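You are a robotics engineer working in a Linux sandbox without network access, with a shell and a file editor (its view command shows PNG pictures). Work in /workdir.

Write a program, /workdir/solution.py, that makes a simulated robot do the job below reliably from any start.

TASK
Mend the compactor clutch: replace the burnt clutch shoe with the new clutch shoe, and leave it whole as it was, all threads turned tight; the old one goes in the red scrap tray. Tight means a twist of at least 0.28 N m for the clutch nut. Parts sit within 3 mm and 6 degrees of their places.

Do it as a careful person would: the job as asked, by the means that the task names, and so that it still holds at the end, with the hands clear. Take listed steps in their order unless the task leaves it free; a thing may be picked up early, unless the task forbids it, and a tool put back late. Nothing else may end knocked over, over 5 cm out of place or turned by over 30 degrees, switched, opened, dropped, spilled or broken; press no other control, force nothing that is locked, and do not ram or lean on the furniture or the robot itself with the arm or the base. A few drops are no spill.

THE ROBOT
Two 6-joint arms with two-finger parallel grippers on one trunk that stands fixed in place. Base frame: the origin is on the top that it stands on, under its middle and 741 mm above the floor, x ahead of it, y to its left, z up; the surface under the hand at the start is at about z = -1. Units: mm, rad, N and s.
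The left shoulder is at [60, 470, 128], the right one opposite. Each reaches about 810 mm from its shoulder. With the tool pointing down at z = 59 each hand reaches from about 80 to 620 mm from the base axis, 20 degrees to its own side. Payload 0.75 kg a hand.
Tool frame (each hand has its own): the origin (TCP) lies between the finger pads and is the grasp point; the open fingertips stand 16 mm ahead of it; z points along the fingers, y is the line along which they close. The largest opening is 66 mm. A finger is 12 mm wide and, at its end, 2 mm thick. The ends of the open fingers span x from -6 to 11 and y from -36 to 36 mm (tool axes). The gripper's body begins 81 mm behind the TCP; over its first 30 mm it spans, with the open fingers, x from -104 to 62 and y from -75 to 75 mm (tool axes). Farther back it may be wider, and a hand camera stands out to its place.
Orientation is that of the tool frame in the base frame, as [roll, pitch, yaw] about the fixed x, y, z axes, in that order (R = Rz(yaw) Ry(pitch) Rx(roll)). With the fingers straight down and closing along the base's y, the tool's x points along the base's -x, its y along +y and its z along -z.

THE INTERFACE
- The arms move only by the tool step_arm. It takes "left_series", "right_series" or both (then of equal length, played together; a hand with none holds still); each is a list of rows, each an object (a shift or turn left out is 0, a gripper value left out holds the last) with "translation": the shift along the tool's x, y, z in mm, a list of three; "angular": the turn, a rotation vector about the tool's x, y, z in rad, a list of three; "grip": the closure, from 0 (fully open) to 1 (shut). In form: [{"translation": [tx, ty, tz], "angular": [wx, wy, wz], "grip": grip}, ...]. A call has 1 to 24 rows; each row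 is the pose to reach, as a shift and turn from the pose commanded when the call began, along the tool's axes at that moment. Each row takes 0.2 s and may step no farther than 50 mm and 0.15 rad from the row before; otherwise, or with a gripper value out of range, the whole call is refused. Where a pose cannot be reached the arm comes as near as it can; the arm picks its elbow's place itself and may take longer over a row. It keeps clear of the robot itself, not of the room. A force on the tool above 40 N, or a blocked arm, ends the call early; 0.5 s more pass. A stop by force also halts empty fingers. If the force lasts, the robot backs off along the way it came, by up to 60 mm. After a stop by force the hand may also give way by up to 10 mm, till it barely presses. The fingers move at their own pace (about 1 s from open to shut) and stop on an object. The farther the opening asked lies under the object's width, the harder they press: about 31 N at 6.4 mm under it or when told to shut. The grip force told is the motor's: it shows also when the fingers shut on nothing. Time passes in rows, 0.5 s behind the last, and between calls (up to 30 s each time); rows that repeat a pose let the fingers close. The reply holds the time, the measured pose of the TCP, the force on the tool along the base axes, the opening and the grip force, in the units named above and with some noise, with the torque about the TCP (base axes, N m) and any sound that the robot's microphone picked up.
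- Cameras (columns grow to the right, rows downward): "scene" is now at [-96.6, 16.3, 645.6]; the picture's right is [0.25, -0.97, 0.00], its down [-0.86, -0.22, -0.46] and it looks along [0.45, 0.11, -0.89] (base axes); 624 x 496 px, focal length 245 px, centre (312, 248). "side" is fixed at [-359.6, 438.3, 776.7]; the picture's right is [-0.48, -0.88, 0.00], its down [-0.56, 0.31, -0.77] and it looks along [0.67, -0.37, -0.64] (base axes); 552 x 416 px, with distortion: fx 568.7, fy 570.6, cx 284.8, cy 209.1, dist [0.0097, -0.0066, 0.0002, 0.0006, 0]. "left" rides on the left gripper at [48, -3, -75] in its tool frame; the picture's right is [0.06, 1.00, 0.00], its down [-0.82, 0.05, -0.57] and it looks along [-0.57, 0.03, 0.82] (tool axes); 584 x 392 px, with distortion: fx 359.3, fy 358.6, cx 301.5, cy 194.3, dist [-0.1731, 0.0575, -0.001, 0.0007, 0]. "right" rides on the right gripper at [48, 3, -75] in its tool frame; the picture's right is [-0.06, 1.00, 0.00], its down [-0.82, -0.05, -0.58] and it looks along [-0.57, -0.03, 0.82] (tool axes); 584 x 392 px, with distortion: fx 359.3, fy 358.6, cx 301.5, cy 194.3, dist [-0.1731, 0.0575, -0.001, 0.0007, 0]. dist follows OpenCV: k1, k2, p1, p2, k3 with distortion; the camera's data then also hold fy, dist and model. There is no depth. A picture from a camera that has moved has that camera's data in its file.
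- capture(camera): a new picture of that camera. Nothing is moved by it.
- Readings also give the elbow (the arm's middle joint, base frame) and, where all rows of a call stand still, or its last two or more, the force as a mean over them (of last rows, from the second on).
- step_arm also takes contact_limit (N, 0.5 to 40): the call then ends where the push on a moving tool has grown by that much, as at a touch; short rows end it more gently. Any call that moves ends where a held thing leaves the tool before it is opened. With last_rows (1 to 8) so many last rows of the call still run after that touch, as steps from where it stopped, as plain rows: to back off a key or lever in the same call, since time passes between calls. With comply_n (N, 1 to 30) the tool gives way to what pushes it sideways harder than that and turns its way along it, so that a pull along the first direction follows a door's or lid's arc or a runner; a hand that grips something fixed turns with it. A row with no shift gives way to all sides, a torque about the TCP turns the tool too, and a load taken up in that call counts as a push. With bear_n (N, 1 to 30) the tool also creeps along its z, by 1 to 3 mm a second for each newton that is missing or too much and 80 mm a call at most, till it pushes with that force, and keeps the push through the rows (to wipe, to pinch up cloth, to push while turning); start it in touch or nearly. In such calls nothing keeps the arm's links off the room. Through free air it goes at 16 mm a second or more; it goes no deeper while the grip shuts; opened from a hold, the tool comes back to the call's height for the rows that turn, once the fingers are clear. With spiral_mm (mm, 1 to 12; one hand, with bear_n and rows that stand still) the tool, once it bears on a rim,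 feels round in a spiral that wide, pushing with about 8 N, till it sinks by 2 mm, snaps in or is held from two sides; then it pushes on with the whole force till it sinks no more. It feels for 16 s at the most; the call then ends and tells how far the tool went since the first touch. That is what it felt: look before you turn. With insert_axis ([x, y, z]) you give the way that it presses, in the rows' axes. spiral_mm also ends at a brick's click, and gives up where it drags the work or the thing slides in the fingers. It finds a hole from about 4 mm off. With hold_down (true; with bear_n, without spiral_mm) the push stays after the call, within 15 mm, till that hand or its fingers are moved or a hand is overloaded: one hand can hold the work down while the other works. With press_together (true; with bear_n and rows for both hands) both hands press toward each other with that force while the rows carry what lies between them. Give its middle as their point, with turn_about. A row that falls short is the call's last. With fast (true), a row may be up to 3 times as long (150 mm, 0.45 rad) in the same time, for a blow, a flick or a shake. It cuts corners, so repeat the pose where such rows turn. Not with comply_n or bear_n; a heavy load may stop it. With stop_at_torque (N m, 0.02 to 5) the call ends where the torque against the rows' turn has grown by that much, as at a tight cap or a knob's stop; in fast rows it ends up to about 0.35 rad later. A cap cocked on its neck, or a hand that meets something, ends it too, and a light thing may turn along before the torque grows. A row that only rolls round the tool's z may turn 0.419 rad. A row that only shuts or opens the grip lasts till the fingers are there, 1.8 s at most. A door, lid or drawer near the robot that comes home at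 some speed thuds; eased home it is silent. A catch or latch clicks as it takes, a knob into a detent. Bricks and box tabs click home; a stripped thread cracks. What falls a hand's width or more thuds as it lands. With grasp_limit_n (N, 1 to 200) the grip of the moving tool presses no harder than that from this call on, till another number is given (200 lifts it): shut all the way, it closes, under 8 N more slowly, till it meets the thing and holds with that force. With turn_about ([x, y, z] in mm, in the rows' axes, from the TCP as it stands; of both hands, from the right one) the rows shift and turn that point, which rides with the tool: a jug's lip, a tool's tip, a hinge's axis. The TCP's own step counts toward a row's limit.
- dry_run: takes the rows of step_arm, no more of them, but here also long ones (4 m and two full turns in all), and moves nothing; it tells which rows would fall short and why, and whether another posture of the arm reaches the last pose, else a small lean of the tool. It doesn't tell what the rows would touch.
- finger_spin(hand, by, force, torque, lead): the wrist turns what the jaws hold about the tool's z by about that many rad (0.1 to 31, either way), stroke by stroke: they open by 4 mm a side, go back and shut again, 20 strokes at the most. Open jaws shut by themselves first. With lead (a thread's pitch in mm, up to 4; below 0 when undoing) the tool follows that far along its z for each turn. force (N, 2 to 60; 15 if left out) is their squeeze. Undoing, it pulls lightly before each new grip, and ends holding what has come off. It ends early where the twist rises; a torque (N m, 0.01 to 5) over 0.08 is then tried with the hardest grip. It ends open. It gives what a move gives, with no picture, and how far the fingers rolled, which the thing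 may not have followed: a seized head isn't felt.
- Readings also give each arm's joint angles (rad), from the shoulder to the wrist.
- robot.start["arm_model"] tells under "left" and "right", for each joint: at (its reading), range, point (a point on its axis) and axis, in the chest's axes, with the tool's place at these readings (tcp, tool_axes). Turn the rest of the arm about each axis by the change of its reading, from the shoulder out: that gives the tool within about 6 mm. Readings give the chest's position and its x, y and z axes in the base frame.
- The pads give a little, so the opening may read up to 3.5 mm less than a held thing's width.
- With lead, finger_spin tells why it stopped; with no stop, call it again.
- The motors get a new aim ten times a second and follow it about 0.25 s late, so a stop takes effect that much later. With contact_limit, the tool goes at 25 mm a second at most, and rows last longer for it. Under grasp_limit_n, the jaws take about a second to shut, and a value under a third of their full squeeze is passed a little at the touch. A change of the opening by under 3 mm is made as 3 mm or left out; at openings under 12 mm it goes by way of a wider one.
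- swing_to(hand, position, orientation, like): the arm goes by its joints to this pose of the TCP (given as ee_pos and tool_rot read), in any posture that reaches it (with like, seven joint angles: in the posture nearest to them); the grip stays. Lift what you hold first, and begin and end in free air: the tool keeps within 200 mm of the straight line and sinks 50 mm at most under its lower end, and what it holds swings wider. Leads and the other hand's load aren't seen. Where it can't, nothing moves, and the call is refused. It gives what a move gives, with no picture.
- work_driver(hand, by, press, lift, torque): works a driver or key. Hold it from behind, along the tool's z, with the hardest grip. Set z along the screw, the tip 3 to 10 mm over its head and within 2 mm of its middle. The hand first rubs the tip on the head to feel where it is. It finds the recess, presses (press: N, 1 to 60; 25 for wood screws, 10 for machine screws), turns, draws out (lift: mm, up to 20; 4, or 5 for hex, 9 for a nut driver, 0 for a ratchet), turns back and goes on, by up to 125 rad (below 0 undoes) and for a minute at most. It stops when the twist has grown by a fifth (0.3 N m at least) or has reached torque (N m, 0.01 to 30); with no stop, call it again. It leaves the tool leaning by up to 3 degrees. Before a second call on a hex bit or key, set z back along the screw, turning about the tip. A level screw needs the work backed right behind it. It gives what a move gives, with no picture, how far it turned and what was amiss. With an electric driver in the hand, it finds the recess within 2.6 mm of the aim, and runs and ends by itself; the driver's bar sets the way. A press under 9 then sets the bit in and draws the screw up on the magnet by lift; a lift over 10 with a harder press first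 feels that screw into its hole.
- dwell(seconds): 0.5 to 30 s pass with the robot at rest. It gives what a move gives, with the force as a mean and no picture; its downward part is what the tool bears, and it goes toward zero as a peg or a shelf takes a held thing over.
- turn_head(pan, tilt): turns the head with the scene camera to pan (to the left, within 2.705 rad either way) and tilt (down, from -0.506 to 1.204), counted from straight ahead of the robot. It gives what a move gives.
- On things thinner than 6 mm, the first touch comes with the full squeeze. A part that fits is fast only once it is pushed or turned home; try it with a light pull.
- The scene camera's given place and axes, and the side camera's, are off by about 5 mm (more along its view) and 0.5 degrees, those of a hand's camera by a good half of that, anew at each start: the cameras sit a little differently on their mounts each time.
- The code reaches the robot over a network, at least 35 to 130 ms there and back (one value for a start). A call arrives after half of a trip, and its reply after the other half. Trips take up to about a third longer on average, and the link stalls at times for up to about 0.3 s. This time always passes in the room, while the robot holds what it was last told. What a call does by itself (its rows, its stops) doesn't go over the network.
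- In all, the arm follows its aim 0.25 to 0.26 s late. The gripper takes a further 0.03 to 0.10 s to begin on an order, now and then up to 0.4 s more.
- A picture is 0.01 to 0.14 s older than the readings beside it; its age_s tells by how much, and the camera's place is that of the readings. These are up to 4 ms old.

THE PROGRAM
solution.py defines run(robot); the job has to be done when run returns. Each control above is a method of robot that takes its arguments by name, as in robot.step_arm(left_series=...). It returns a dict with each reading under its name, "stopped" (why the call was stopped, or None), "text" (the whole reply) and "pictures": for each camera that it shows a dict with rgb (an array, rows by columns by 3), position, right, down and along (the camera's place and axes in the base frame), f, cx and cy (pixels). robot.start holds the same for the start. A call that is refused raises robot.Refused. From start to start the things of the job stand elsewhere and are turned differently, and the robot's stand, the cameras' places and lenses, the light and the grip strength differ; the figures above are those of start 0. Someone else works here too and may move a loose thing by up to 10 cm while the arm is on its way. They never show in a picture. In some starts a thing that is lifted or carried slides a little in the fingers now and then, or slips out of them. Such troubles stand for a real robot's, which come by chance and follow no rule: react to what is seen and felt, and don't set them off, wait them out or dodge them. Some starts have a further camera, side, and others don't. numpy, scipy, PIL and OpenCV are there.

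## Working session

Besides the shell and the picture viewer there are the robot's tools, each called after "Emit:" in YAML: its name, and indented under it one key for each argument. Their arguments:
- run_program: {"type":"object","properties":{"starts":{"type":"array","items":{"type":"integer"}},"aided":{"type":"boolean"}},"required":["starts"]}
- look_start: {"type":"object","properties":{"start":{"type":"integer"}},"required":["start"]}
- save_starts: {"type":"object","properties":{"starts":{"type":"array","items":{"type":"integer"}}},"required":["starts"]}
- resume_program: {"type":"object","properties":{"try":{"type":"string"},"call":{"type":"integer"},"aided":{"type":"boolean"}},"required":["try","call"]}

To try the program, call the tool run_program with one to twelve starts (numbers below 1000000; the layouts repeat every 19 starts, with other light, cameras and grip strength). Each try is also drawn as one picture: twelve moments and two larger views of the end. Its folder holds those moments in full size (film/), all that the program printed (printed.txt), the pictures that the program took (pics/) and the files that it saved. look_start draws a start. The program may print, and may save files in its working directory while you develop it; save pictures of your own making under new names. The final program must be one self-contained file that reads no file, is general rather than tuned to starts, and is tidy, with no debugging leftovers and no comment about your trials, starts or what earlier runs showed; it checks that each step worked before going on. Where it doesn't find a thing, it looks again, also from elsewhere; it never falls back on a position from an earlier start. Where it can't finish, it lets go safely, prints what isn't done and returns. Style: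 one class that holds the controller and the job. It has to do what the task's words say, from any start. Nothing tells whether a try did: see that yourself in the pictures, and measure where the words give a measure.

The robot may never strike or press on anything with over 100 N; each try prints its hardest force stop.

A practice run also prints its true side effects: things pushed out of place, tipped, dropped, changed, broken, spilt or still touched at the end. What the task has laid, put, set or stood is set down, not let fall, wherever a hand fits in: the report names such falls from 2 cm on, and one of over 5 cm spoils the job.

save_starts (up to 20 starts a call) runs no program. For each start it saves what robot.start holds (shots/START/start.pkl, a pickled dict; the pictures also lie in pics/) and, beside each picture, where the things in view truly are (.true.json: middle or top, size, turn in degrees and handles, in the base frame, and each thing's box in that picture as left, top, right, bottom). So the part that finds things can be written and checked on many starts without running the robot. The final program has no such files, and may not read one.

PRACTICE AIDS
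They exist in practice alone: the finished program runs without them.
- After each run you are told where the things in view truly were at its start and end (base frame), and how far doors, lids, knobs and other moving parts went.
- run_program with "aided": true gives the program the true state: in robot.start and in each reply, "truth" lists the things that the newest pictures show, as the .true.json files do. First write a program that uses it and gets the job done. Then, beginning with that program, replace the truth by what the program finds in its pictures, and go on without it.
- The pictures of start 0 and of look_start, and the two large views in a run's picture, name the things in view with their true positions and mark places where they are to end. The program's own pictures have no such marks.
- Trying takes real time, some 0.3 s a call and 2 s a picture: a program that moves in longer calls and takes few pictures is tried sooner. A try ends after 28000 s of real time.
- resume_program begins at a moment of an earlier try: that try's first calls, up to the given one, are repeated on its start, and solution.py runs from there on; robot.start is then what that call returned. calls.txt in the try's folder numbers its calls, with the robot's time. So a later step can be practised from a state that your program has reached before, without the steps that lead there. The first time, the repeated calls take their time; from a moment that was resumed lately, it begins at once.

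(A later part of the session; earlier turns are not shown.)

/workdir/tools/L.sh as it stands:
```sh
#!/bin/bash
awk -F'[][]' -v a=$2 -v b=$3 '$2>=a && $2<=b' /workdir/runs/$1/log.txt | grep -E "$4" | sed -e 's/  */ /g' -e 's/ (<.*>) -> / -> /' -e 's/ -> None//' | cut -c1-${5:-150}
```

```bash
cd /workdir && tools/L.sh 046_start109 240 400 '.' 200 | head -170
```

```text
[251] slide to (69.59) -> 69.36 | l [ 0.5 -3.1 157.5] t0.1 F[-0.7 -0.4 -1.6] Tz0.05 gap33.5/28.4 part[ -0.3 -0.3 136.7]
[251] > put on the table <[292. 600. -6.4] y0 t0.0>
[255] travel <[294.5 601.6 31.5] y-150 t179.9> | l [ 42.4 505.1 38.3] t0.1 F[-0.3 0.5 -1.7] Tz-0.05 gap33.5/28.0 part[ 40. 503.5 17.5]
[256] see cover sup 0.94 n 144 [ 39.4 503.4 17.1] y-150.3 t0.2
[256] held [ 3.6 -0.05 21.57] t0.2 change [0.63 0.11 0.71] [-0.06 -0.17 -0.02] True
[262] slide to (-20) -> -1.72 | l [ 41.6 505.8 19.8] t0.0 F[-4.9 -3.5 16.2] Tz-0.03 gap33.5/27.8 part[ 38.5 504. -1.7]
[264] let_go | l [ 41.7 505.9 19.8] t0.1 F[ 0.4 0.9 -0.3] Tz0.01 gap47.4/0.0
[265] > find cover
[267] travel <[238.8 563.8 88.4] y-151 t180.0> | l [-14.4 468.3 94.9] t0.4 F[1.4 1.3 0.3] Tz-0.03 gap47.4/0.0
[269] where cover -> on the table | l [-15. 467.6 95. ] t0.1 F[ 1.3 0.2 -0.8] Tz0.0 gap66.0/0.1
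[269] see cover:up sup 0.86 n 205 [ 38.4 504.7 -0.3] y-0.0 t0.5
[269] where cover -> on the table | l [-15. 467.6 95. ] t0.1 F[ 1.3 0.2 -0.8] Tz0.0 gap66.0/0.1
[269] > find_burnt_shoe 
[270] travel <[212.9 159.6 169.1] y117 t180.0> | l [-35.8 65.9 172. ] t1.4 F[-1.5 2.2 -0.1] Tz0.04 gap66.0/0.0
[271] see find_burnt_shoe sup 0.90 n 494 [ 0.2 -0.3 -0.2] y-166.4 t0.0
[272] find_tray ns -> True | l [-35.8 65.9 172. ] t1.4 F[-1.5 2.2 -0.1] Tz0.04 gap66.0/0.0
[272] MARK burnt shoe in the scrap tray t=437
[272] > find burnt shoe
[273] travel <[161.6 109.2 130.8] y152 t180.0> | l [-90.4 13.1 137.7] t0.5 F[-1.5 2.3 0.1] Tz-0.01 gap66.0/0.0
[274] where burnt shoe -> on the clutch | l [-90.4 13.1 137.7] t0.5 F[-1.5 2.3 0.1] Tz-0.01 gap66.0/0.0
[274] see burnt_shoe:up sup 0.85 n 183 [-37.2 -9.2 46.2] y-166.7 t1.0
[274] where burnt shoe -> on the clutch | l [-90.4 13.1 137.7] t0.5 F[-1.5 2.3 0.1] Tz-0.01 gap66.0/0.0
[274] plan burnt shoe in the scrap tray () -> (left grip(w22.8 back[ 0.12 -0. 0.99] rest0 c0.5) in the scrap tray None) | l [-90.4 13.1 137.7] t0.5 F[-1.5 2.3 0.1] Tz-0.01 gap66.0/0.0
[274] > take burnt shoe grip(w22.8 back[ 0.12 -0. 0.99] rest0 c0.5)
[277] travel <[212.5 82.5 84.3] y103 t166.4> | l [-40. -13. 92.7] t13.5 F[-0.2 0. 1.2] Tz-0.03 gap30.9/0.2
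[278] see burnt_shoe sup 0.91 n 186 [-38.3 -9.4 46.8] y-166.6 t0.6
[280] settle x2 miss 0.98 | l [-41.4 -12.7 86.9] t13.4 F[-0.4 1.8 -0.4] Tz-0.03 gap30.9/0.0
[281] settle x0 miss 0.64 | l [-40.9 -13.6 75.9] t13.4 F[ 0.2 -1.2 1.9] Tz-0.01 gap30.9/0.0
[282] grasp burnt shoe | l [-40.7 -13.5 75.8] t13.4 F[ 0.1 -1.4 6.4] Tz-0.05 gap23.8/28.0
[286] slide to (21.73) -> 21.46 | l [-40.8 -13.2 97.3] t12.6 F[-0.3 -0.5 -3.5] Tz0.01 gap23.0/27.9 part[-38.7 -9.3 68.2]
[286] > put in the scrap tray None
[288] !! step_arm heard: thud stopped in row 3 (left hand): the held thing left the tool; the commanded pose is now the measured one
[288] TROUBLE in travel the burnt shoe slipped from the fingers | l [-37.7 10.2 180.3] t11.4 F[ 1.8 -3.7 0.3] Tz-0.04 gap0.0/21.9
[290] let_go | l [-39.9 9.1 181. ] t10.8 F[-0.1 -0.2 0.2] Tz0.08 gap30.9/0.0
[290] > find burnt shoe
[292] travel <[262.7 145.9 130.8] y33 t180.0> | l [ 8.9 49.1 139.5] t0.8 F[-0.5 -0.1 1.1] Tz0.03 gap30.9/0.1
[294] where burnt shoe | l [ 8.5 49.1 139. ] t0.8 F[-0.2 -0.2 0.9] Tz0.05 gap66.0/0.0
[294] see none
[296] travel <[300. 446.6 300. ] y180 t180.0> | l [ 46.5 352.8 303.1] t1.0 F[-1.6 0.2 -1.9] Tz-0.02 gap66.0/0.0
[297] strays burnt shoe ns -> ([ 774.39 -204.72 3.61] [179.75 279.65 3.61] [ 778.32 -129.89 3.61] [ 699.56 -188.96 3.61] [108.87 47.31 3.61] [333.33 122.14 3.61] [234.88 15.81 3.61]) 
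[298] travel <[186.5 59.2 130.8] y-126 t180.0> | l [-69.6 -38.7 141.2] t1.2 F[ 0.1 -0.8 0.8] Tz-0.02 gap66.0/0.0
[299] where burnt shoe | l [-69.6 -38.7 141.2] t1.2 F[ 0.1 -0.8 0.8] Tz-0.02 gap66.0/0.0
[299] see none
[301] travel <[188.6 161. 130.8] y114 t180.0> | l [-65.4 63. 138.3] t0.6 F[ 0.2 -1.6 0. ] Tz0.06 gap66.0/0.1
[302] where burnt shoe | l [-65.4 63. 138.3] t0.6 F[ 0.2 -1.6 0. ] Tz0.06 gap66.0/0.1
[302] see none
[304] travel <[319.8 9.1 122.9] y-9 t180.0> | l [ 67.1 -86.2 127. ] t0.5 F[-2.3 4.7 -0.7] Tz0.03 gap66.0/0.0
[305] where burnt shoe | l [ 67.1 -86.2 127. ] t0.5 F[-2.3 4.7 -0.7] Tz0.03 gap66.0/0.0
[305] see burnt_shoe:any sup 0.50 n 121 [ 26.2 -70.7 38.8] y-164.0 t82.6
[306] travel <[304.1 65.4 122.9] y31 t180.0> | l [ 51. -30.4 126.8] t0.4 F[ 1.3 -3.2 0.8] Tz-0.03 gap66.0/0.0
[307] where burnt shoe | l [ 51. -30.4 126.8] t0.4 F[ 1.3 -3.2 0.8] Tz-0.03 gap66.0/0.0
[307] see none
[309] travel <[330.1 180.7 84.8] y88 t180.0> | l [75.9 86.2 90.1] t0.2 F[0.4 0.3 1.2] Tz0.02 gap66.0/0.0
[310] where burnt shoe | l [75.9 86.2 90.1] t0.2 F[0.4 0.3 1.2] Tz0.02 gap66.0/0.0
[310] see burnt_shoe:any sup 0.47 n 90 [38.3 16.6 48.3] y14.3 t0.5
[312] travel <[368.6 169.1 84.8] y48 t180.0> | l [115.6 72.4 92.3] t0.1 F[-0.8 1.6 0.9] Tz0.07 gap66.0/0.0
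[313] where burnt shoe | l [115.6 72.4 92.3] t0.1 F[-0.8 1.6 0.9] Tz0.07 gap66.0/0.0
[313] see burnt_shoe:any sup 0.43 n 110 [65.6 33.6 28.9] y-98.9 t63.8
[316] travel <[188.3 78. 122.9] y16 t180.0> | l [-64.4 -18.5 129.6] t0.3 F[ 0. -1.7 1.5] Tz0.01 gap66.0/0.1
[317] where burnt shoe | l [-64.4 -18.5 129.6] t0.3 F[ 0. -1.7 1.5] Tz0.01 gap66.0/0.1
[317] see burnt_shoe:any sup 0.99 n 183 [-159.3 -59.2 1.1] y-111.3 t0.4
[318] travel <[137.6 109.6 124. ] y54 t180.0> | l [-115.4 13.9 130.7] t0.2 F[ 0.5 -2.5 -0.5] Tz-0.02 gap66.0/0.0
[319] where burnt shoe | l [-115.4 13.9 130.7] t0.2 F[ 0.5 -2.5 -0.5] Tz-0.02 gap66.0/0.0
[319] see burnt_shoe:any sup 0.96 n 205 [-159.3 -59.7 1.6] y-111.2 t0.7
[319] where burnt shoe -> on the table | l [-115.4 13.9 130.7] t0.2 F[ 0.5 -2.5 -0.5] Tz-0.02 gap66.0/0.0
[320] plan burnt shoe in the scrap tray -> (left grip(w22.8 back[0. 0.43 0.9 ] rest0 c2.1) on the table <[184. -40. -6.4] y0 t0.0>) | l [-115.4 13.9 130.7] t0.2 F[ 0.5 -2.5 -0.5] Tz-0.02 gap66.0/0.0
[320] > take burnt shoe grip(w22.8 back[0. 0.43 0.9 ] rest0 c2.1)
[325] travel <[103. 32.9 38.7] y158 t154.6> | l [-149.8 -63.4 43.8] t25.3 F[ 0.1 -1.3 1.1] Tz0.0 gap38.9/0.0
[326] see burnt_shoe sup 0.95 n 193 [-159.4 -58.7 -0. ] y-111.5 t0.6
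[327] settle x1 miss 0.80 | l [-150. -61.4 39.4] t25.2 F[ 1.8 -2.2 0.2] Tz0.03 gap38.9/0.0
[328] settle x0 miss 0.69 | l [-149.9 -61.9 26.8] t25.0 F[ 0.9 -0.8 0.9] Tz0.02 gap38.9/0.0
[329] grasp burnt shoe | l [-150.8 -62.4 26.4] t25.2 F[ 0.3 -0.9 1.2] Tz0.03 gap22.4/27.9
[331] slide to (8.00) -> 6.69 | l [-151.1 -61.3 33. ] t25.5 F[ 0. -0.2 -3. ] Tz-0.05 gap22.4/28.2 part[-159.8 -57.4 6.6]
[331] > put on the table <[184. -40. -6.4] y0 t0.0>
[334] travel <[193.4 -40.6 37. ] y180 t154.8> | l [ -60.7 -137.4 44.6] t25.3 F[-0.1 -0.4 -0.8] Tz0.03 gap22.4/28.3 part[ -70. -136.8 18.2]
[335] see burnt_shoe sup 0.88 n 156 [ -70.4 -137.5 18.2] y-90.4 t0.6
[335] held [-2.44 0. 28.36] t25.6 change [ 0.32 -0.8 0.48] [ 0.4 -0.3 0.05] True
[341] slide to (-20) -> -0.96 | l [ -58.8 -136.4 25.6] t25.9 F[ 2.2 -0.2 10.7] Tz-0.05 gap22.4/28.3 part[ -69. -136.6 -1. ]
[343] let_go | l [ -59.2 -135.6 25.8] t26.0 F[-1.1 2.6 -0.1] Tz0.01 gap30.4/0.1
[344] > find burnt shoe
[346] travel <[165.3 14.7 83.9] y104 t180.0> | l [-87.7 -79.1 91. ] t0.1 F[ 1. -3.8 -0.9] Tz0.01 gap30.4/0.0
[348] where burnt shoe -> on the table | l [-87.7 -79.1 91. ] t0.3 F[ 1.2 -2.9 -0.6] Tz0.02 gap66.0/0.0
[348] see burnt_shoe:up sup 0.96 n 222 [ -68.4 -137.7 0.5] y-90.0 t0.8
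[348] where burnt shoe -> on the table | l [-87.7 -79.1 91. ] t0.3 F[ 1.2 -2.9 -0.6] Tz0.02 gap66.0/0.0
[348] plan burnt shoe in the scrap tray -> (left grip(w22.8 back[-0. -0. 1.] rest0 c0.0) in the scrap tray None) | l [-87.7 -79.1 91. ] t0.3 F[ 1.2 -2.9 -0.6] Tz0.02 gap66.0/0.0
[348] > take burnt shoe grip(w22.8 back[-0. -0. 1.] rest0 c0.0)
[351] travel <[187.6 -41.5 39.1] y-180 t179.2> | l [ -65.9 -136.4 43.4] t0.8 F[ 1. -4.4 0.3] Tz0.01 gap38.9/0.1
[352] see burnt_shoe sup 0.94 n 189 [ -68.8 -136.9 0.3] y-90.2 t0.3
[352] settle x0 miss 0.89 | l [ -65.9 -136.4 43.4] t0.8 F[ 1. -4.4 0.3] Tz0.01 gap38.9/0.1
[353] settle x0 miss 0.92 | l [ -65.3 -136.2 30.2] t0.2 F[-0.7 2.6 -0.5] Tz0.02 gap38.9/0.0
[354] grasp burnt shoe | l [ -65.1 -136.6 30.2] t0.3 F[-1.4 2.4 1.4] Tz0.02 gap22.4/28.2
[356] slide to (8.00) -> 6.80 | l [ -64.8 -136.4 37. ] t0.2 F[ 0. -0.9 -3.3] Tz0.03 gap22.4/28.1 part[ -68.5 -136.6 7.1]
[356] > put in the scrap tray None
[361] travel <[263.3 401.5 73.5] y-160 t179.7> | l [ 10.8 304.8 78.1] t0.4 F[-0.7 0.5 -2. ] Tz0.01 gap22.4/28.3 part[ 7.5 303.2 48.3]
[362] see burnt_shoe sup 0.95 n 177 [ 7.4 303.1 48.2] y-70.1 t0.1
[362] held [ 3.81 0.09 30.36] t0.4 change [0.12 0.23 0.51] [0.1 0.23 0.03] True
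[363] find_tray ns -> True | l [ 10.8 304.8 78.1] t0.4 F[-0.7 0.5 -2. ] Tz0.01 gap22.4/28.3 part[ 7.4 303.1 48.2]
[374] !! force [-5.3 1.2 18.4]
[374] slide to (-20) -> -1.32 | l [ 10.9 305.6 33. ] t0.6 F[-5.3 1.2 18.4] Tz0.0 gap22.4/28.3 part[ 7.2 304.1 2.7]
[376] let_go | l [ 10.7 304.9 32.9] t0.8 F[-0.1 0. 0. ] Tz-0.02 gap30.4/0.1
[377] > find burnt shoe
[380] travel <[264.9 458.3 87.5] y80 t180.0> | l [ 10.2 363.7 93.4] t0.2 F[ 1.6 -0.6 0.6] Tz0.05 gap30.4/0.2
[382] where burnt shoe -> in the scrap tray | l [ 10.1 363.9 94.3] t0.2 F[ 1.7 -0.5 0.2] Tz0.03 gap66.0/0.1
[382] see burnt_shoe:up sup 0.94 n 218 [ 6.9 305.4 4.8] y-69.9 t0.1
[382] where burnt shoe -> in the scrap tray | l [ 10.1 363.9 94.3] t0.2 F[ 1.7 -0.5 0.2] Tz0.03 gap66.0/0.1
[382] MARK new shoe on the clutch t=719
[382] > find new shoe
[383] travel <[166.4 70. 84.8] y17 t180.0> | l [-84. -26.3 91.6] t1.2 F[-0.4 3.4 0.1] Tz0.03 gap66.0/0.1
[384] where new shoe -> on the table | l [-84. -26.3 91.6] t1.2 F[-0.4 3.4 0.1] Tz0.03 gap66.0/0.1
[384] see none
[386] travel <[300. 446.6 300. ] y180 t180.0> | l [ 46.3 350.9 303.9] t1.4 F[-1.6 0.2 -2.9] Tz-0.05 gap66.0/0.1
[387] strays new shoe ns -> ([ 774.39 -204.72 3.61] [104.93 47.31 3.61] [175.81 283.59 3.61] [ 778.32 -129.89 3.61] [ 699.56 -188.96 3.61] [333.33 122.14 3.61] [234.88 15.81 3.61] [100.99 681.33 3.61]
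[389] travel <[168.6 27.9 84.6] y-16 t180.0> | r [-86.8 -68.8 84.1] t0.9 F[-0.4 -4.6 -1.1] Tz-0.04 gap66.0/0.0
[390] where new shoe -> on the table | r [-86.8 -68.8 84.1] t0.9 F[-0.4 -4.6 -1.1] Tz-0.04 gap66.0/0.0
[390] see new_shoe:any sup 0.38 n 83 [-166.7 -82.4 12.8] y-22.0 t29.4
[393] travel <[154.3 -21.4 63.3] y-56 t162.8> | r [ -97.7 -116.4 69.9] t17.4 F[0.2 0.6 1. ] Tz-0.02 gap66.0/0.1
[394] where new shoe -> on the table | r [ -97.7 -116.4 69.9] t17.4 F[0.2 0.6 1. ] Tz-0.02 gap66.0/0.1
[394] see none
[395] travel <[217.1 11.7 91.9] y-15 t162.8> | r [-36.7 -84. 97.6] t17.5 F[-1.6 -3.8 -1.3] Tz-0.05 gap66.0/0.1
[396] where new shoe -> on the table | r [-36.7 -84. 97.6] t17.5 F[-1.6 -3.8 -1.3] Tz-0.05 gap66.0/0.1
[396] see new_shoe:any sup 0.49 n 96 [-182. -79.4 -0. ] y24.0 t0.3
[397] travel <[160.8 69.2 84.6] y25 t180.0> | r [-92.4 -27.1 89.5] t0.3 F[-1.4 -5.4 -0.7] Tz-0.01 gap66.0/0.0
[398] where new shoe -> on the table | r [-92.4 -27.1 89.5] t0.3 F[-1.4 -5.4 -0.7] Tz-0.01 gap66.0/0.0
[398] see new_shoe:any sup 0.45 n 85 [-172.5 -77.9 7.6] y-12.9 t26.4
[399] travel <[251.7 -41.8 84.6] y-70 t180.0> | r [ -2. -136.8 92.6] t0.3 F[1.5 3.7 0.1] Tz0.04 gap66.0/0.1
[400] where new shoe -> on the table | r [ -2. -136.8 92.6] t0.3 F[1.5 3.7 0.1] Tz0.04 gap66.0/0.1
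[400] see new_shoe:any sup 0.55 n 117 [ 13.9 -68.3 9.3] y38.8 t74.7
```

```bash
cd /workdir && cat dev/dev.py; ls runs/046_start109/v | tr '\n' ' ' | cut -c1-1500; cat tools/vv.py
```

```text
import pickle, os, time, traceback, sys
np.set_printoptions(precision=2, suppress=True, linewidth=200)
STD = ('time', 'left_', 'right_', 'left joints', 'right joints', 'chest', 'head')
TRUE = dict(nut='clutch nut', washer='cup washer', sheave='belt sheave', drum='clutch drum', cover='shoe cover')
TRUE.update({'new shoe': 'clutch shoe', 'burnt shoe': 'burnt clutch shoe'})
def fmt(x):
    if isinstance(x, SimpleNamespace): return getattr(x, 'name', 0) or (f'grip(w{x.hold.width} back{-x.pose[:3,2].round(2)} rest{np.degrees(tilt_of(x.rest)):.0f} c{x.cost:.1f})' if hasattr(x, 'hold') else 'ns')
    if isinstance(x, np.ndarray) and x.shape == (4, 4): return f'<{x[:3,3].round(1)} y{np.degrees(yaw_of(x)):.0f} t{np.degrees(tilt_of(x)):.1f}>'
    if isinstance(x, (tuple, list)): return '(' + ' '.join(fmt(y) for y in x) + ')'
    if isinstance(x, float): return f'{x:.2f}'
    return str(x)
class Dev(ClutchJob):
    def __init__(self, robot):
        self.ncall = 0; self.nshow = 0; self.truth = {}; self.level = 0
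        self.logf = open('log.txt', 'w'); os.makedirs('v', exist_ok=True); os.makedirs('p', exist_ok=True)
        outer = self
        class Spy:
            Refused = robot.Refused; start = robot.start
            def __getattr__(s, name):
                def f(**k):
                    r = getattr(robot, name)(**k); outer.ncall += 1; outer.spy(name, k, r); return r
                return f
        for o in robot.start.get('truth') or []: self.truth[o['name']] = o
        self.setup(Spy())
    def setup(self, robot): ClutchJob.__init__(self, robot)
    def log(self, *a): print(f'[{self.ncall}]' + ' ' * self.level, *a, file=self.logf, flush=True)
    def spy(self, name, k, r):
        for o in r.get('truth') or []:
            if o['name'] != 'clutch shoe' or not any(s.pose is not None and apart(np.array(o['centre']), s.pose[:3, 3]) < 25 for s in self.sound): self.truth[o['name']] = o
        ex = [l for l in r['text'].split('\n') if not l.startswith(STD) and l != 'taken']
        if ex: self.log('!!', name, *ex)
        if name == 'capture': self.lastpic = r['pictures'][k['camera']]
        elif getattr(self, 'arm', None):
            F = np.array(r[self.arm.name + '_contact_force'])
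            if np.linalg.norm(F) > 18: self.log('!! force', F)
    def state(self, arm=None):
        arm = arm or self.arm
        if not arm: return ''
        T = self.tool(arm); rel = T[:3, 3] - (self.clutch[:3, 3] if self.clutch is not None else 0)
        s = f"| {arm.name[0]} {rel.round(1)} t{180-np.degrees(tilt_of(T)):.1f} F{arm.force} Tz{arm.twist} gap{arm.gap}/{self.reading[arm.name + '_gripper_force']}"
        if arm.holding: s += f' part{(arm.holding.pose[:3,3]-self.clutch[:3,3]).round(1)}'
        return s
    def best_fit(self, view, model, guesses, *a, **k):
        fit = super().best_fit(view, model, guesses, *a, **k)
        fr = sys._getframe(1); name = getattr(fr.f_locals.get('part'), 'name', fr.f_code.co_name).replace(' ', '_')
        self.nshow += 1
        if 'search' in [sys._getframe(n).f_code.co_name for n in (2, 3)]: return fit
        return self.show(view, model, fit, name)
    def search(self, view, part, *a):
        fits = super().search(view, part, *a)
        if fits: self.nshow += 1; self.show(view, part.model, fits[0], part.name.replace(' ', '_') + (':any' if a[2:] and a[2] else ':up'))
        else: self.log('see none')
        return fits
    def show(self, view, model, fit, name):
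        P, uv, n = outline(view, model, fit.seen); k = in_sight(view, uv)
        im = np.ascontiguousarray(self.lastpic['rgb'][..., ::-1]).astype(np.uint8)
        im = cv2.resize(im, None, fx=1.5, fy=1.5, interpolation=cv2.INTER_CUBIC)
        for u in uv[k]: cv2.circle(im, tuple(np.round(((u + .5) * 1.5 - .5) * 16).astype(int)), 12, (0, 255, 0), -1, cv2.LINE_AA, 4)
        im = np.ascontiguousarray(im[::-1, ::-1])
        cv2.putText(im, f'{self.ncall} {name} {fit.support:.2f}', (5, 28), 0, 1, (255, 255, 255), 2)
        cv2.imwrite(f'v/{self.ncall:04d}_{self.nshow:03d}_{name}.jpg', im, [cv2.IMWRITE_JPEG_QUALITY, 80])
        T = view.camera @ fit.seen
        self.log('see', name, 'sup %.2f n %d' % (fit.support, fit.count), (T[:3, 3] - self.clutch[:3, 3]).round(1), 'y%.1f t%.1f' % (np.degrees(yaw_of(T)), np.degrees(tilt_of(T))))
        return fit
    def true(self, name):
        o = self.truth.get(TRUE.get(name))
        if not o: return ''
        if not hasattr(self, 'O'): self.O = np.array(self.truth['clutch drum']['centre']) - [0, 0, 79]
        return f"TRUE {np.r_[o['centre'][:2], o['foot_top_z'][0]] - self.O} y{o['yaw']} t{o['tilt']}"
    def dump(self, view):
        d = {k: v for k, v in vars(view).items() if k not in ('smooth', 'clear', 'field')}
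        d['png'] = cv2.imencode('.jpg', np.asarray(self.lastpic['rgb'], np.uint8)[..., ::-1], [cv2.IMWRITE_JPEG_QUALITY, 97, cv2.IMWRITE_JPEG_SAMPLING_FACTOR, cv2.IMWRITE_JPEG_SAMPLING_FACTOR_444])[1]
        d.update(clutch=self.clutch, tray=self.tray, poses=[p.pose for p in self.parts], seats=[p.seat for p in self.parts], truth=dict(self.truth))
        if self.arm and hasattr(view, 'q'): d.update(mount=self.arm.mount, gap=self.arm.gap)
        pickle.dump(d, open(f'p/{self.ncall:04d}.pkl', 'wb')); return view
    def look(self, arm): return self.dump(super().look(arm))
    def overview(self): return self.dump(super().overview())
    def fit_arms(self):
        super().fit_arms(); self.log('cal', fmt(self.clutch), np.degrees(self.arm.offset), self.arm.mount[:3, 3])
    def check_held(self, arm):
        b = arm.held; r = super().check_held(arm); d = inverse(b) @ arm.held
        self.log('held', arm.held[:3, 3], 't%.1f' % (180-np.degrees(tilt_of(arm.held))), 'change', arm.held[:3, 3] - b[:3, 3], np.degrees(turn_of(d)), r); return r
    def follow(self, arm, poses, free=True):
        q0 = arm.q; lag = arm.lag.copy(); a0 = backward(arm, arm.aim, arm.q)
        super().follow(arm, poses, free)
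        pickle.dump(dict(call=self.ncall, arm=arm.name, q0=q0, q=arm.q, a0=a0, aim=backward(arm, arm.aim, arm.q), goal=self.joints_for(arm, poses[-1], arm.q), lag=lag, n=len(poses), free=free,
                         F=arm.force, w=arm.holding.weight if arm.holding else 0, err=twist_of(self.tool(arm))[:3] - poses[-1][:3, 3], by=sys._getframe(1).f_code.co_name), open('p/trace.bin', 'ab'))
    def mark(self, name):
        d = {k: v for k, v in self.__dict__.items() if k not in ('robot', 'logf', 'lastpic')}
        d['reading'] = {k: v for k, v in self.reading.items() if k != 'pictures'}
        pickle.dump(d, open(f'p/state_{self.ncall}.pkl', 'wb')); self.log('MARK', name, 't=%.0f' % self.reading['time'])
    def bring(self, part, target):
        self.mark(part.name + ' ' + target); return super().bring(part, target)
def trace(name, before=False):
    f = getattr(Dev, name)
    def g(self, *a, **k):
        head = f"{name} {' '.join(fmt(x) for x in a if not any(x is y for y in self.arms))}"
        if before: self.log('>', head)
        self.level += 1; n = self.ncall
        try: r = f(self, *a, **k)
        except Trouble as e:
            self.level -= 1
            if not hasattr(e, 'told'): e.told = 1; self.log('TROUBLE in', name, e, self.state())
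            raise
        self.level -= 1
        if name == 'settle': head = 'settle x%d miss %.2f' % (self.ncall - n, self.miss(*a[:2]))
        if name == 'slide': head = 'slide to %s' % fmt(a[2:])
        if not before: self.log(head, '->', fmt(r), self.state())
        return r
    setattr(Dev, name, g)
for n in 'survey find take put insert unscrew start_thread run_down pull_tight calibrate find_burnt_shoe'.split(): trace(n, True)
for n in 'plan where slide grasp let_go settle turn_nut find_tray spot_new_shoe strays travel'.split(): trace(n)
class Resumed(Dev):
    def __init__(self, robot, path):
        self.path = path; Dev.__init__(self, robot)
    def setup(self, robot):
        self.__dict__.update(pickle.load(open(self.path, 'rb'))); self.robot = robot
0006_001_find_mount.jpg 0006_002_sight_clutch.jpg 0008_003_sight_clutch.jpg 0010_004_sight_clutch.jpg 0012_005_sight_clutch.jpg 0015_006_sight_clutch.jpg 0017_007_sight_clutch.jpg 0021_008_find_mount.jpg 0021_009_sight_clutch.jpg 0023_010_sight_clutch.jpg 0025_011_sight_clutch.jpg 0028_012_sight_clutch.jpg 0030_013_sight_clutch.jpg 0032_018_nut:up.jpg 0039_019_nut.jpg 0041_020_nut.jpg 0049_021_nut.jpg 0057_022_nut.jpg 0064_023_nut.jpg 0073_024_nut.jpg 0080_025_nut.jpg 0092_026_nut.jpg 0101_027_nut.jpg 0112_028_nut.jpg 0123_033_nut:up.jpg 0125_038_washer:up.jpg 0130_039_washer.jpg 0142_040_washer.jpg 0154_045_washer:up.jpg 0156_050_sheave:up.jpg 0161_051_sheave.jpg 0177_052_sheave.jpg 0189_057_sheave:up.jpg 0191_062_drum:up.jpg 0196_063_drum.jpg 0217_064_drum.jpg 0229_069_drum:up.jpg 0231_074_cover:up.jpg 0236_075_cover.jpg 0256_076_cover.jpg 0269_081_cover:up.jpg 0271_082_find_burnt_shoe.jpg 0274_087_burnt_shoe:up.jpg 0278_088_burnt_shoe.jpg 0305_166_burnt_shoe:any.jpg 0310_215_burnt_shoe:any.jpg 0313_239_burnt_shoe:any.jpg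 0317_264_burnt_shoe:any.jpg 0319_289_burnt_shoe:any.jpg 0326_290_burnt_shoe.jpg 0335_291_burnt_shoe.jpg 0348_296_burnt_shoe:up.jpg 0352_297_burnt_shoe.jpg 0362_298_burnt_shoe.jpg 0382_303_burnt_shoe:up.jpg 0390_333_new_shoe:any.jpg 0396_384_new_shoe:any.jpg 0398_409_new_shoe:any.jpg 0400_433_new_shoe:any.jpg 0402_458_new_shoe:any.jpg 0404_484_new_shoe:any.jpg 0408_508_new_shoe:any.jpg 0413_533_new_shoe:any.jpg 0415_559_new_shoe:any.jpg 0417_583_new_shoe:an
# vv.py cols scale run:call[:filter] ... -> montage of the logged fit pictures (last of each call)
import sys,glob,cv2,numpy as np
cols,sc=int(sys.argv[1]),float(sys.argv[2]); ims=[]
for a in sys.argv[3:]:
    run,calls=a.split(':')[:2]
    for c in calls.split(','):
        f=sorted(glob.glob(f'/workdir/runs/{run}/v/{int(c):04d}_*'))
        if f: ims.append(cv2.resize(cv2.imread(f[-1]),None,fx=sc,fy=sc,interpolation=cv2.INTER_AREA))
h,w=ims[0].shape[:2]; W=np.zeros((h*((len(ims)+cols-1)//cols),w*cols,3),np.uint8)
for k,i in enumerate(ims): W[h*(k//cols):h*(k//cols)+h,w*(k%cols):w*(k%cols)+w]=i
cv2.imwrite('/workdir/view/a.png',W)
```

```bash
cd /workdir && tools/L.sh 046_start109 0 40 'spot_new' 250; tools/L.sh 046_start109 400 600 'see new' 200 | awk '$5>0.7' | head; python3 tools/vv.py 3 0.6 046_start109:274,317,319,348,382,271
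```

```text
[30] spot_new_shoe ns -> ([112. 48. -6.39] [ 796. -196. -6.39] [240. 32. -6.39]) | r [ 18.9 -93. 150.7] t16.9 F[2.1 2.3 0.4] Tz0.05 gap66.0/0.1
[493] see new_shoe:any sup 0.75 n 53 [-37.5 -17.8 27.5] y8.6 t97.7
[499] see new_shoe:any sup 0.72 n 72 [-220.1 -102. 6.9] y-26.9 t62.7
[515] see new_shoe:any sup 0.73 n 85 [-227.4 -129.5 2.3] y-58.3 t15.4
```

View /workdir/view/a.png

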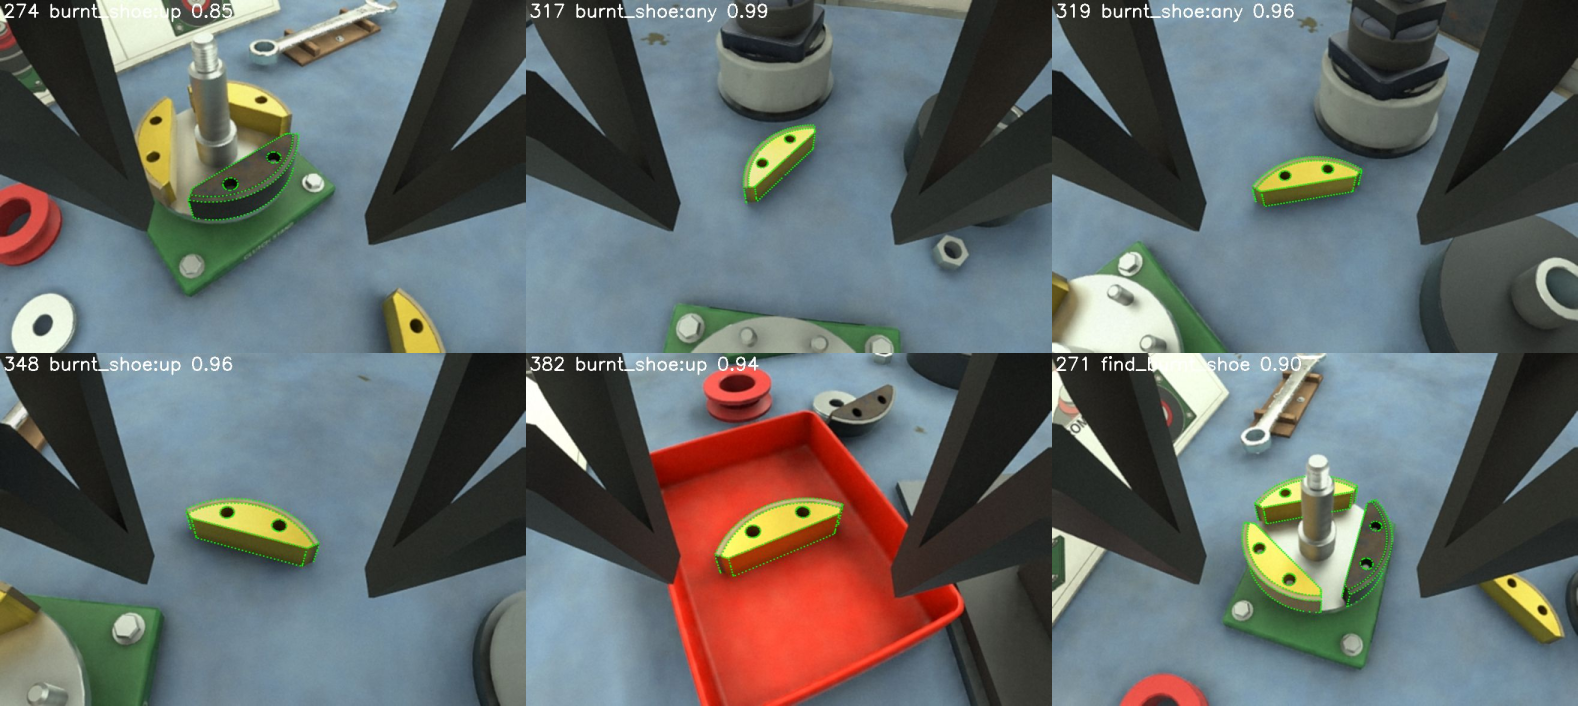

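```bash
cd /workdir && cat src/a_head.py src/c_models.py
```

```text
"""Replace the burnt shoe of a compactor clutch.

The robot takes the stack apart (nut, washer, sheave, drum, cover), parks the parts on the table,
swaps the shoe and builds the stack up again. Where one arm cannot reach both ends of a part's
way, it leaves the part on the table for the other. Every pose comes from fitting the parts' edges
in the hand cameras' pictures; the same fits calibrate the arms, whose readings are off by some
degrees. Units are mm, rad, N and N m.
"""
from itertools import product
from types import SimpleNamespace

import cv2
import numpy as np
from scipy.ndimage import maximum_filter
from scipy.optimize import least_squares
from scipy.spatial.transform import Rotation

UP = np.array([0.0, 0.0, 1.0])

# The arms.
TICK = 2 * np.pi / 4096                                       # resolution of the joint readings
FRICTION = np.array([5, 11, 7.5, 2.5, 2, 5]) * 1e-3           # lag of a moving joint behind its aim
JITTER = np.array([1.8, 1.3, 3.5, 1.6, 3.2, 3]) * 1e-3        # scatter of where it comes to rest
GIVE = np.array([0, 4.5, 4.0, 0, 0, 0]) * 1e-6                # a joint's sag for each N mm of load
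JOINT_DOUBT = np.radians([2.0, 0.7, 0.9, 2.5, 2.5, 2.5])      # how far a joint's reading may be off
WRIST = np.array([0.0, 0.0, -200.0])                          # in the tool's frame
LIMB = 303.0                                                  # length of the upper arm and of the forearm
MAST = np.array([-15.0, 0.0, 0.0])                            # foot of the scene camera's mast
TRUNK = [(0, 0, 50, 0, 50), (*MAST[:2], 40, 0, 600)]          # cylinders: x, y, radius, bottom, top
ROLL = 2.85                                                   # usable roll of the wrist, either way
TIPPING = np.radians(56)                                      # the hand's farthest sideways lean over the table
LEAN_STEP = 0.22                                              # between the leans that are tried for a grip
OPEN = 66.0
FINGERTIP = 16.0                                              # ahead of the TCP
TIP_ROOM = 1.4                                                # left under the fingertips
# A finger's corners, y counted from its pad: the tip's two, then points on its long edges.
FINGER = np.array([[8.26, -0.1, 16], [-1.27, -0.13, 16], [-23.83, 6.27, -45],
                   [8.69, 2.43, 15], [15.65, 17.91, -20]])

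# The pictures.
EDGE_NOISE = 1.0                                              # px, generous as neighbours err alike
EDGE_BLUR = 2.2                                               # px, how far an edge is felt in a search
LIKELIER = 1.12                                               # how much better a rival has to fit than the likeliest
CELL = 4.0                                                    # of the table's plan
PLAN = np.dstack(np.meshgrid(np.arange(-200, 800, CELL), np.arange(-700, 700, CELL)))

# The job; heights count from the table.
SEAT, TABLE, TRAY = "on the clutch", "on the table", "in the scrap tray"
PLATE_HALF, PLATE_TOP = np.array([65.0, 55.0]), 10.8
BOLTS = np.array([(x, y, 13.4) for x in (52, -52) for y in (42, -42)])
TRAY_HALF, TRAY_FLOOR, TRAY_RIM = np.array([80.0, 60.0]), 4.0, 35.0
HUB_TOP, PIN_TOP, SHAFT_TOP = 46.0, 60.5, 128.9
SHOE_MIDDLE = 38.4                                            # from the shaft's axis
SHOE_HOLES = [(-1.25, 15.05), (-1.25, -15.05)]
ASKEW = 0.08                                                  # a part tilted by more doesn't lie flat
PITCH = 1.75
TIGHT = 0.28                                                  # the nut's twist
FURTHER = np.radians(18)                                      # it is turned on by this much, for a margin


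# ---------------------------------------------------------------- the clutch

def hexagon(across, z, facing=0):
    corners = [heading((k + 0.5) * np.pi / 3) * across / np.sqrt(3) + UP * z for k in range(7)]
    return [line(0.85 * a + 0.15 * b, 0.15 * a + 0.85 * b, 10, (a + b) * [facing, facing, 0])
            for a, b in zip(corners, corners[1:])]


def posts(corners, height):
    return [line((x, y, 0), (x, y, height), int(height * 0.7)) for x, y, _ in corners]


def stand_model():
    """The plate with its bolts, the hub and the shaft."""
    edges = [ring(7.95, z, centre=(x, y)) for x, y, z in BOLTS]
    for s in (1, -1):
        edges.append(line((64.95 * s, -50, PLATE_TOP), (64.95 * s, 50, PLATE_TOP), 30, (-s, 0, 0)))
        edges.append(line((-60, 54.95 * s, PLATE_TOP), (60, 54.95 * s, PLATE_TOP), 30, (0, -s, 0)))
    shaft = [(0, 0, 12.4, 0, 67.7), (0, 0, 9.3, 0, 112), (0, 0, 6, 0, SHAFT_TOP)]
    return shape(edges, [(0, 0, 48.8, 38, HUB_TOP)] + shaft)


def stack_model():
    """The whole clutch."""
    edges = [moved_edges(np.eye(4), stand_model()), ring(54.5, 85.9, "far"), ring(54.5, 50, "near"),
             ring(29, 108), ring(19.83, 117.2, "far")]
    return shape(edges, [(0, 0, 54.5, 50, 86), (0, 0, 29, 87, 90), (0, 0, 29, 105, 108), (0, 0, 20, 108, 117),
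                         (0, 0, 11, 117, 130)])


def with_underside(model, edges):
    """The model with further edges that show only from below."""
    below = [(points, tangents, np.tile(-UP, (len(points), 1))) for points, tangents, _ in edges]
    return shape([moved_edges(np.eye(4), model)] + below, model.solids)


def shoe_model():
    """A shoe about the middle of its underside; x points away from the shaft."""
    half, axis, chord = np.radians(50), (-SHOE_MIDDLE, 0), 27.35
    corner, end = np.array([chord - SHOE_MIDDLE, chord * np.tan(half), 20]), heading(half) * 50 + [*axis, 20]
    edges = [ring(50, 19.9, "all", axis, half), ring(46.65, 19.8, "all", axis, half), ring(50, 0, "near", axis, half),
             line(corner * [1, -1, 1], corner, 40), line(corner * [1, -1, 0], corner * [1, 1, 0], 30, (-1, 0, 0))]
    edges += [ring(4, 19.85, centre=hole) for hole in SHOE_HOLES]
    edges += [line(corner * [1, s, 1], end * [1, s, 1], 6) for s in (1, -1)]
    model = shape(edges + posts([corner, end, corner * [1, -1, 1], end * [1, -1, 1]], 20),
                  [(-y * y / 180, y, 11.2 - y * y / 165, 0, 20) for y in range(-32, 33, 4)])
    return with_underside(model, [(points * [1, 1, 0], *rest) for points, *rest in edges if points[0, 2] > 0])


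def shoe_seat(number):
    return upright((0, 0, 0), number * 2 * np.pi / 3) @ pose((SHOE_MIDDLE, 0, HUB_TOP))


def hub_model():
    """The bare hub with its three shoes."""
    shoe, seats = shoe_model(), [shoe_seat(number) for number in range(3)]
    return shape([moved_edges(seat, shoe) for seat in seats],
                 sum((moved_solids(seat, shoe.solids) for seat in seats), stand_model().solids))


def new_hold(middle, width, depth, side=0.0, lean=1.0, pad=3.0, play=14, aim=UP, tipping=TIPPING, slack=0.65):
    """A way to hold a part, given in its own frame.

    The fingers close on a width and reach a depth past its middle. side: from where they come,
    as an angle from z towards x. lean: how far they may lean from that. pad: where the part then
    lies along the tool's x. play: how much wider the fingers open. aim: what is to point up when
    the part is set down. tipping: how far the hand may lean for that. slack: how far the part
    topples by itself.
    """
    count = int(lean / LEAN_STEP)
    return SimpleNamespace(frame=pose(middle, (0, side, 0)), width=width, depth=depth, pad=pad, aim=np.array(aim),
                           tipping=tipping, slack=slack, opening=min(OPEN, width + play),
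                           leans=np.arange(-count, count + 1) * LEAN_STEP)


def edge_hold(radius, thickness, depth):
    """The hold by the two faces of a part that stands on its edge."""
    return new_hold((radius, 0, thickness / 2), thickness, depth, np.sign(radius) * np.pi / 2, play=10)


def new_part(name, model, holds, weight, seat=None, **other):
    """A part, with its origin in the middle of its underside. The first of its holds is the usual one.

    entry: the height at which it comes free of the clutch. clearness: the share of its edges that
    has to show in a picture. yaws: the turns at which it looks different. turns: those at which it
    is the same. two_faced: whether its outline is the same when it is turned over.
    """
    part = SimpleNamespace(
        name=name, model=model, holds=holds, weight=weight, pose=None, seat=seat and pose(UP * seat),
        radius=apart(model.points, np.zeros(2)).max(), height=model.points[:, 2].max(), entry=SHAFT_TOP,
        clearness=0.68, yaws=[0.0], turns=np.arange(12) * np.pi / 6, two_faced=False, is_shoe=False)
    return varied(part, **other)


def new_shoe(name):
    holds = [new_hold(UP * 13, 22.8, 0, play=8), edge_hold(5, 20, 4), edge_hold(-5, 20, 4),
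             new_hold(UP * 7, 22.8, 0, np.pi, aim=(1, 0, 0), play=8)]
    return new_part(name, shoe_model(), holds, 1.5, entry=PIN_TOP, yaws=np.radians(np.arange(0, 360, 7.5)),
                    turns=[0.0], two_faced=True, is_shoe=True)


def stack_parts():
    """The parts that lie over the shoes, from the top down."""
    sides = hexagon(19.1, 0, 1) + posts([heading((k + 0.5) * np.pi / 3) * 10.9 for k in range(6)], 9.6)
    model = shape(sides + hexagon(19.1, 9.6) + [ring(6.24, 9.6)], [(0, 0, 9.6, 0, 9.6)])
    holds = [new_hold(UP * 4.8, 19.1, 6, pad=0.0), edge_hold(5, 9.6, 4)]
    yield new_part("nut", with_underside(model, hexagon(19.1, 0) + [ring(6.24, 0)]), holds, 0.2, 117.2, clearness=0.6,
                   yaws=np.radians(np.arange(0, 60, 15)), turns=np.arange(6) * np.pi / 3, two_faced=True)

    model = shape([ring(19.9, 8), ring(19.9, 0, "near"), ring(6.5, 8)], [(0, 0, 19.9, 0, 8)])
    holds = [new_hold(UP * 4, 39.8, 7, side, slack=1.5) for side in (0, np.pi)] + [edge_hold(10, 8, 8)]
    yield new_part("washer", with_underside(model, [ring(19.9, 0), ring(10.8, 0)]), holds, 0.4, 109.1)

    model = shape([ring(29, 21.5), ring(16.6, 22), ring(29, 0.6, "near")], [(0, 0, 29, 0.4, 22)])
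    holds = [new_hold(UP * 20, 58, 7), edge_hold(21, 22, 10)]
    yield new_part("sheave", with_underside(model, [ring(29, 0.6), ring(16.6, 0)]), holds, 3.0, 86.3, two_faced=True)

    model = shape([ring(54.45, 36.9), ring(54.45, 0, "near"), ring(15, 59.7), ring(10, 59.3), ring(15, 37.6, "near")],
                  [(0, 0, 54.4, 0, 37), (0, 0, 15, 37, 59.5)])
    holds = [new_hold(UP * 50, 30, 9, lean=1.2),
             new_hold((53.2, 0, 12), 4, 12, np.pi, play=10, aim=(0, 1, 0.04), slack=0)]
    yield new_part("drum", with_underside(model, [ring(54.45, 0)]), holds, 6.0, 49)

    model = shape([ring(45.8, 2.2), ring(17, 15.7), ring(9.87, 15.2), ring(17, 2.8, "near")],
                  [(0, 0, 45.8, 0, 2.4), (0, 0, 17, 2, 15.4)])
    holds = [new_hold(UP * 10.5, 33.6, 5.5), edge_hold(36, 2.4, 8),
             new_hold((26, 0, 1), 37.5, 3.5, np.pi, 0.7, play=2, tipping=1.15, slack=1.4)]
    yield new_part("cover", with_underside(model, [ring(45.8, 0), ring(10.2, 0)]), holds, 2.0, 67)


def middle_of(part, T):
    return apply(T, UP * part.height / 2)


def agree(part, A, B):
    """Whether two poses of the part are known and about the same."""
    if A is None or B is None or np.linalg.norm(middle_of(part, A) - middle_of(part, B)) > 5:
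        return False
    return abs(A[:3, 2] @ B[:3, 2]) > 0.96 and abs(A[2, 2] - B[2, 2]) < 1


def turned_over(part, T):
    return T @ pose(UP * part.height, (np.pi, 0, 0))


def resting(part, T):
    """The part's pose with the turn of T, resting on the level 0 with its middle over the origin."""
    return pose(-np.r_[middle_of(part, T)[:2], apply(T, part.model.points)[:, 2].min()]) @ T


def stances(part, tumbled):
    """The ways in which the part may lie: upright, or in any way at all."""
    if not tumbled:
        return [upright((0, 0, 0), yaw) for yaw in part.yaws]
    tilts = np.arange(7 if part.two_faced else 13) * np.pi / 12
    return [resting(part, upright((0, 0, 0), turn) @ pose(turn=(tilt, 0, 0)) @ upright((0, 0, 0), yaw))
            for tilt in tilts for turn in np.linspace(0, 2 * np.pi, int(24 * np.sin(tilt)) + 1, endpoint=False)
            for yaw in part.yaws[::2]]


def countersunk(view, T):
    """Whether the upper face of a shoe in this pose has the countersinks of its underside."""
    rings = [[ring(radius, 20, centre=hole)[0] for hole in SHOE_HOLES] for radius in (5.1, 6.8)]
    sink, face = sample(view.smooth, project(view, apply(inverse(view.camera) @ T, rings)))[..., :2].mean(-1)
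    return np.mean(sink / (face + 1e-3)) < 0.93


def new_grip(part, hold, tool, up, plain):
    """A grip on a part; the tool's pose and the way up are given in the part's frame.

    clear: the tool's pose when it is just clear of the part. rest: the part's pose when it is set
    down as upright as the hand can. plain: whether it can be fitted so; other grips add reach or
    right it.
    """
    back = -tool[:3, 2]
    turn = turn_between(back, hold.aim)
    left = excess(np.linalg.norm(turn) - hold.tipping)                  # this much it has to topple by itself
    top = apply(pose(turn=-turn * left / (left + hold.tipping)), hold.aim)
    rest = resting(part, pose(turn=turn_between(top, UP)))
    sunk = excess(-apply(rest @ tool, hand_points(hold.width))[:, 2].min())
    pitch, slope, _ = np.abs(up @ tool[:3, :3])
    cost = 5 * pitch + 4 * slope + 30 * excess(slope - 0.25) + 5 * left + 20 * excess(left - hold.slack) + 0.2 * sunk
    way = UP if up is UP else back
    length = ((part.model.points - apply(tool, UP * FINGERTIP)) @ way).max() + 6
    return SimpleNamespace(pose=tool, clear=pose(way * length) @ tool, hold=hold, rest=rest, cost=cost, plain=plain)


def grips_on(part, T, seated=False):
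    """The grips on a part that lies in the pose T. A seated shoe is taken with the hand tilted off the shaft."""
    tilts = [0.0] if not part.is_shoe else [0.12] if seated else [0.0, 0.12, -0.12]
    up, steepest = (T[2, :3], 0.8) if tilt_of(T) > ASKEW else (UP, 0.5)
    floor = (part.model.points @ up).min() + TIP_ROOM
    ways = [(part.holds[0], tilt) for tilt in tilts] + [(hold, 0.0) for hold in part.holds[1:]]
    for (hold, tilt), turn in product(ways, part.turns):
        frame = upright((0, 0, 0), turn) @ hold.frame @ pose(turn=(0, tilt, 0))
        sides = (1, -1) if part.is_shoe or hold.frame[0, 3] else (1,)
        for side, lean in product(sides, [0] if seated else hold.leans):
            tool = frame @ downward((0, 0, 0), side * np.pi / 2) @ pose(turn=(0, lean, 0))
            tool = tool @ pose((-hold.pad, 0, hold.depth - FINGERTIP))
            if -up @ tool[:3, 2] > np.cos(steepest):
                tips = apply(tool, [(x, y * hold.width, FINGERTIP) for x in FINGER[:2, 0] for y in (0.5, -0.5)])
                tool = pose(up * excess(floor - (tips @ up).min())) @ tool
                yield new_grip(part, hold, tool, up, hold is part.holds[0] and tilt == tilts[0] and lean == 0)
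```

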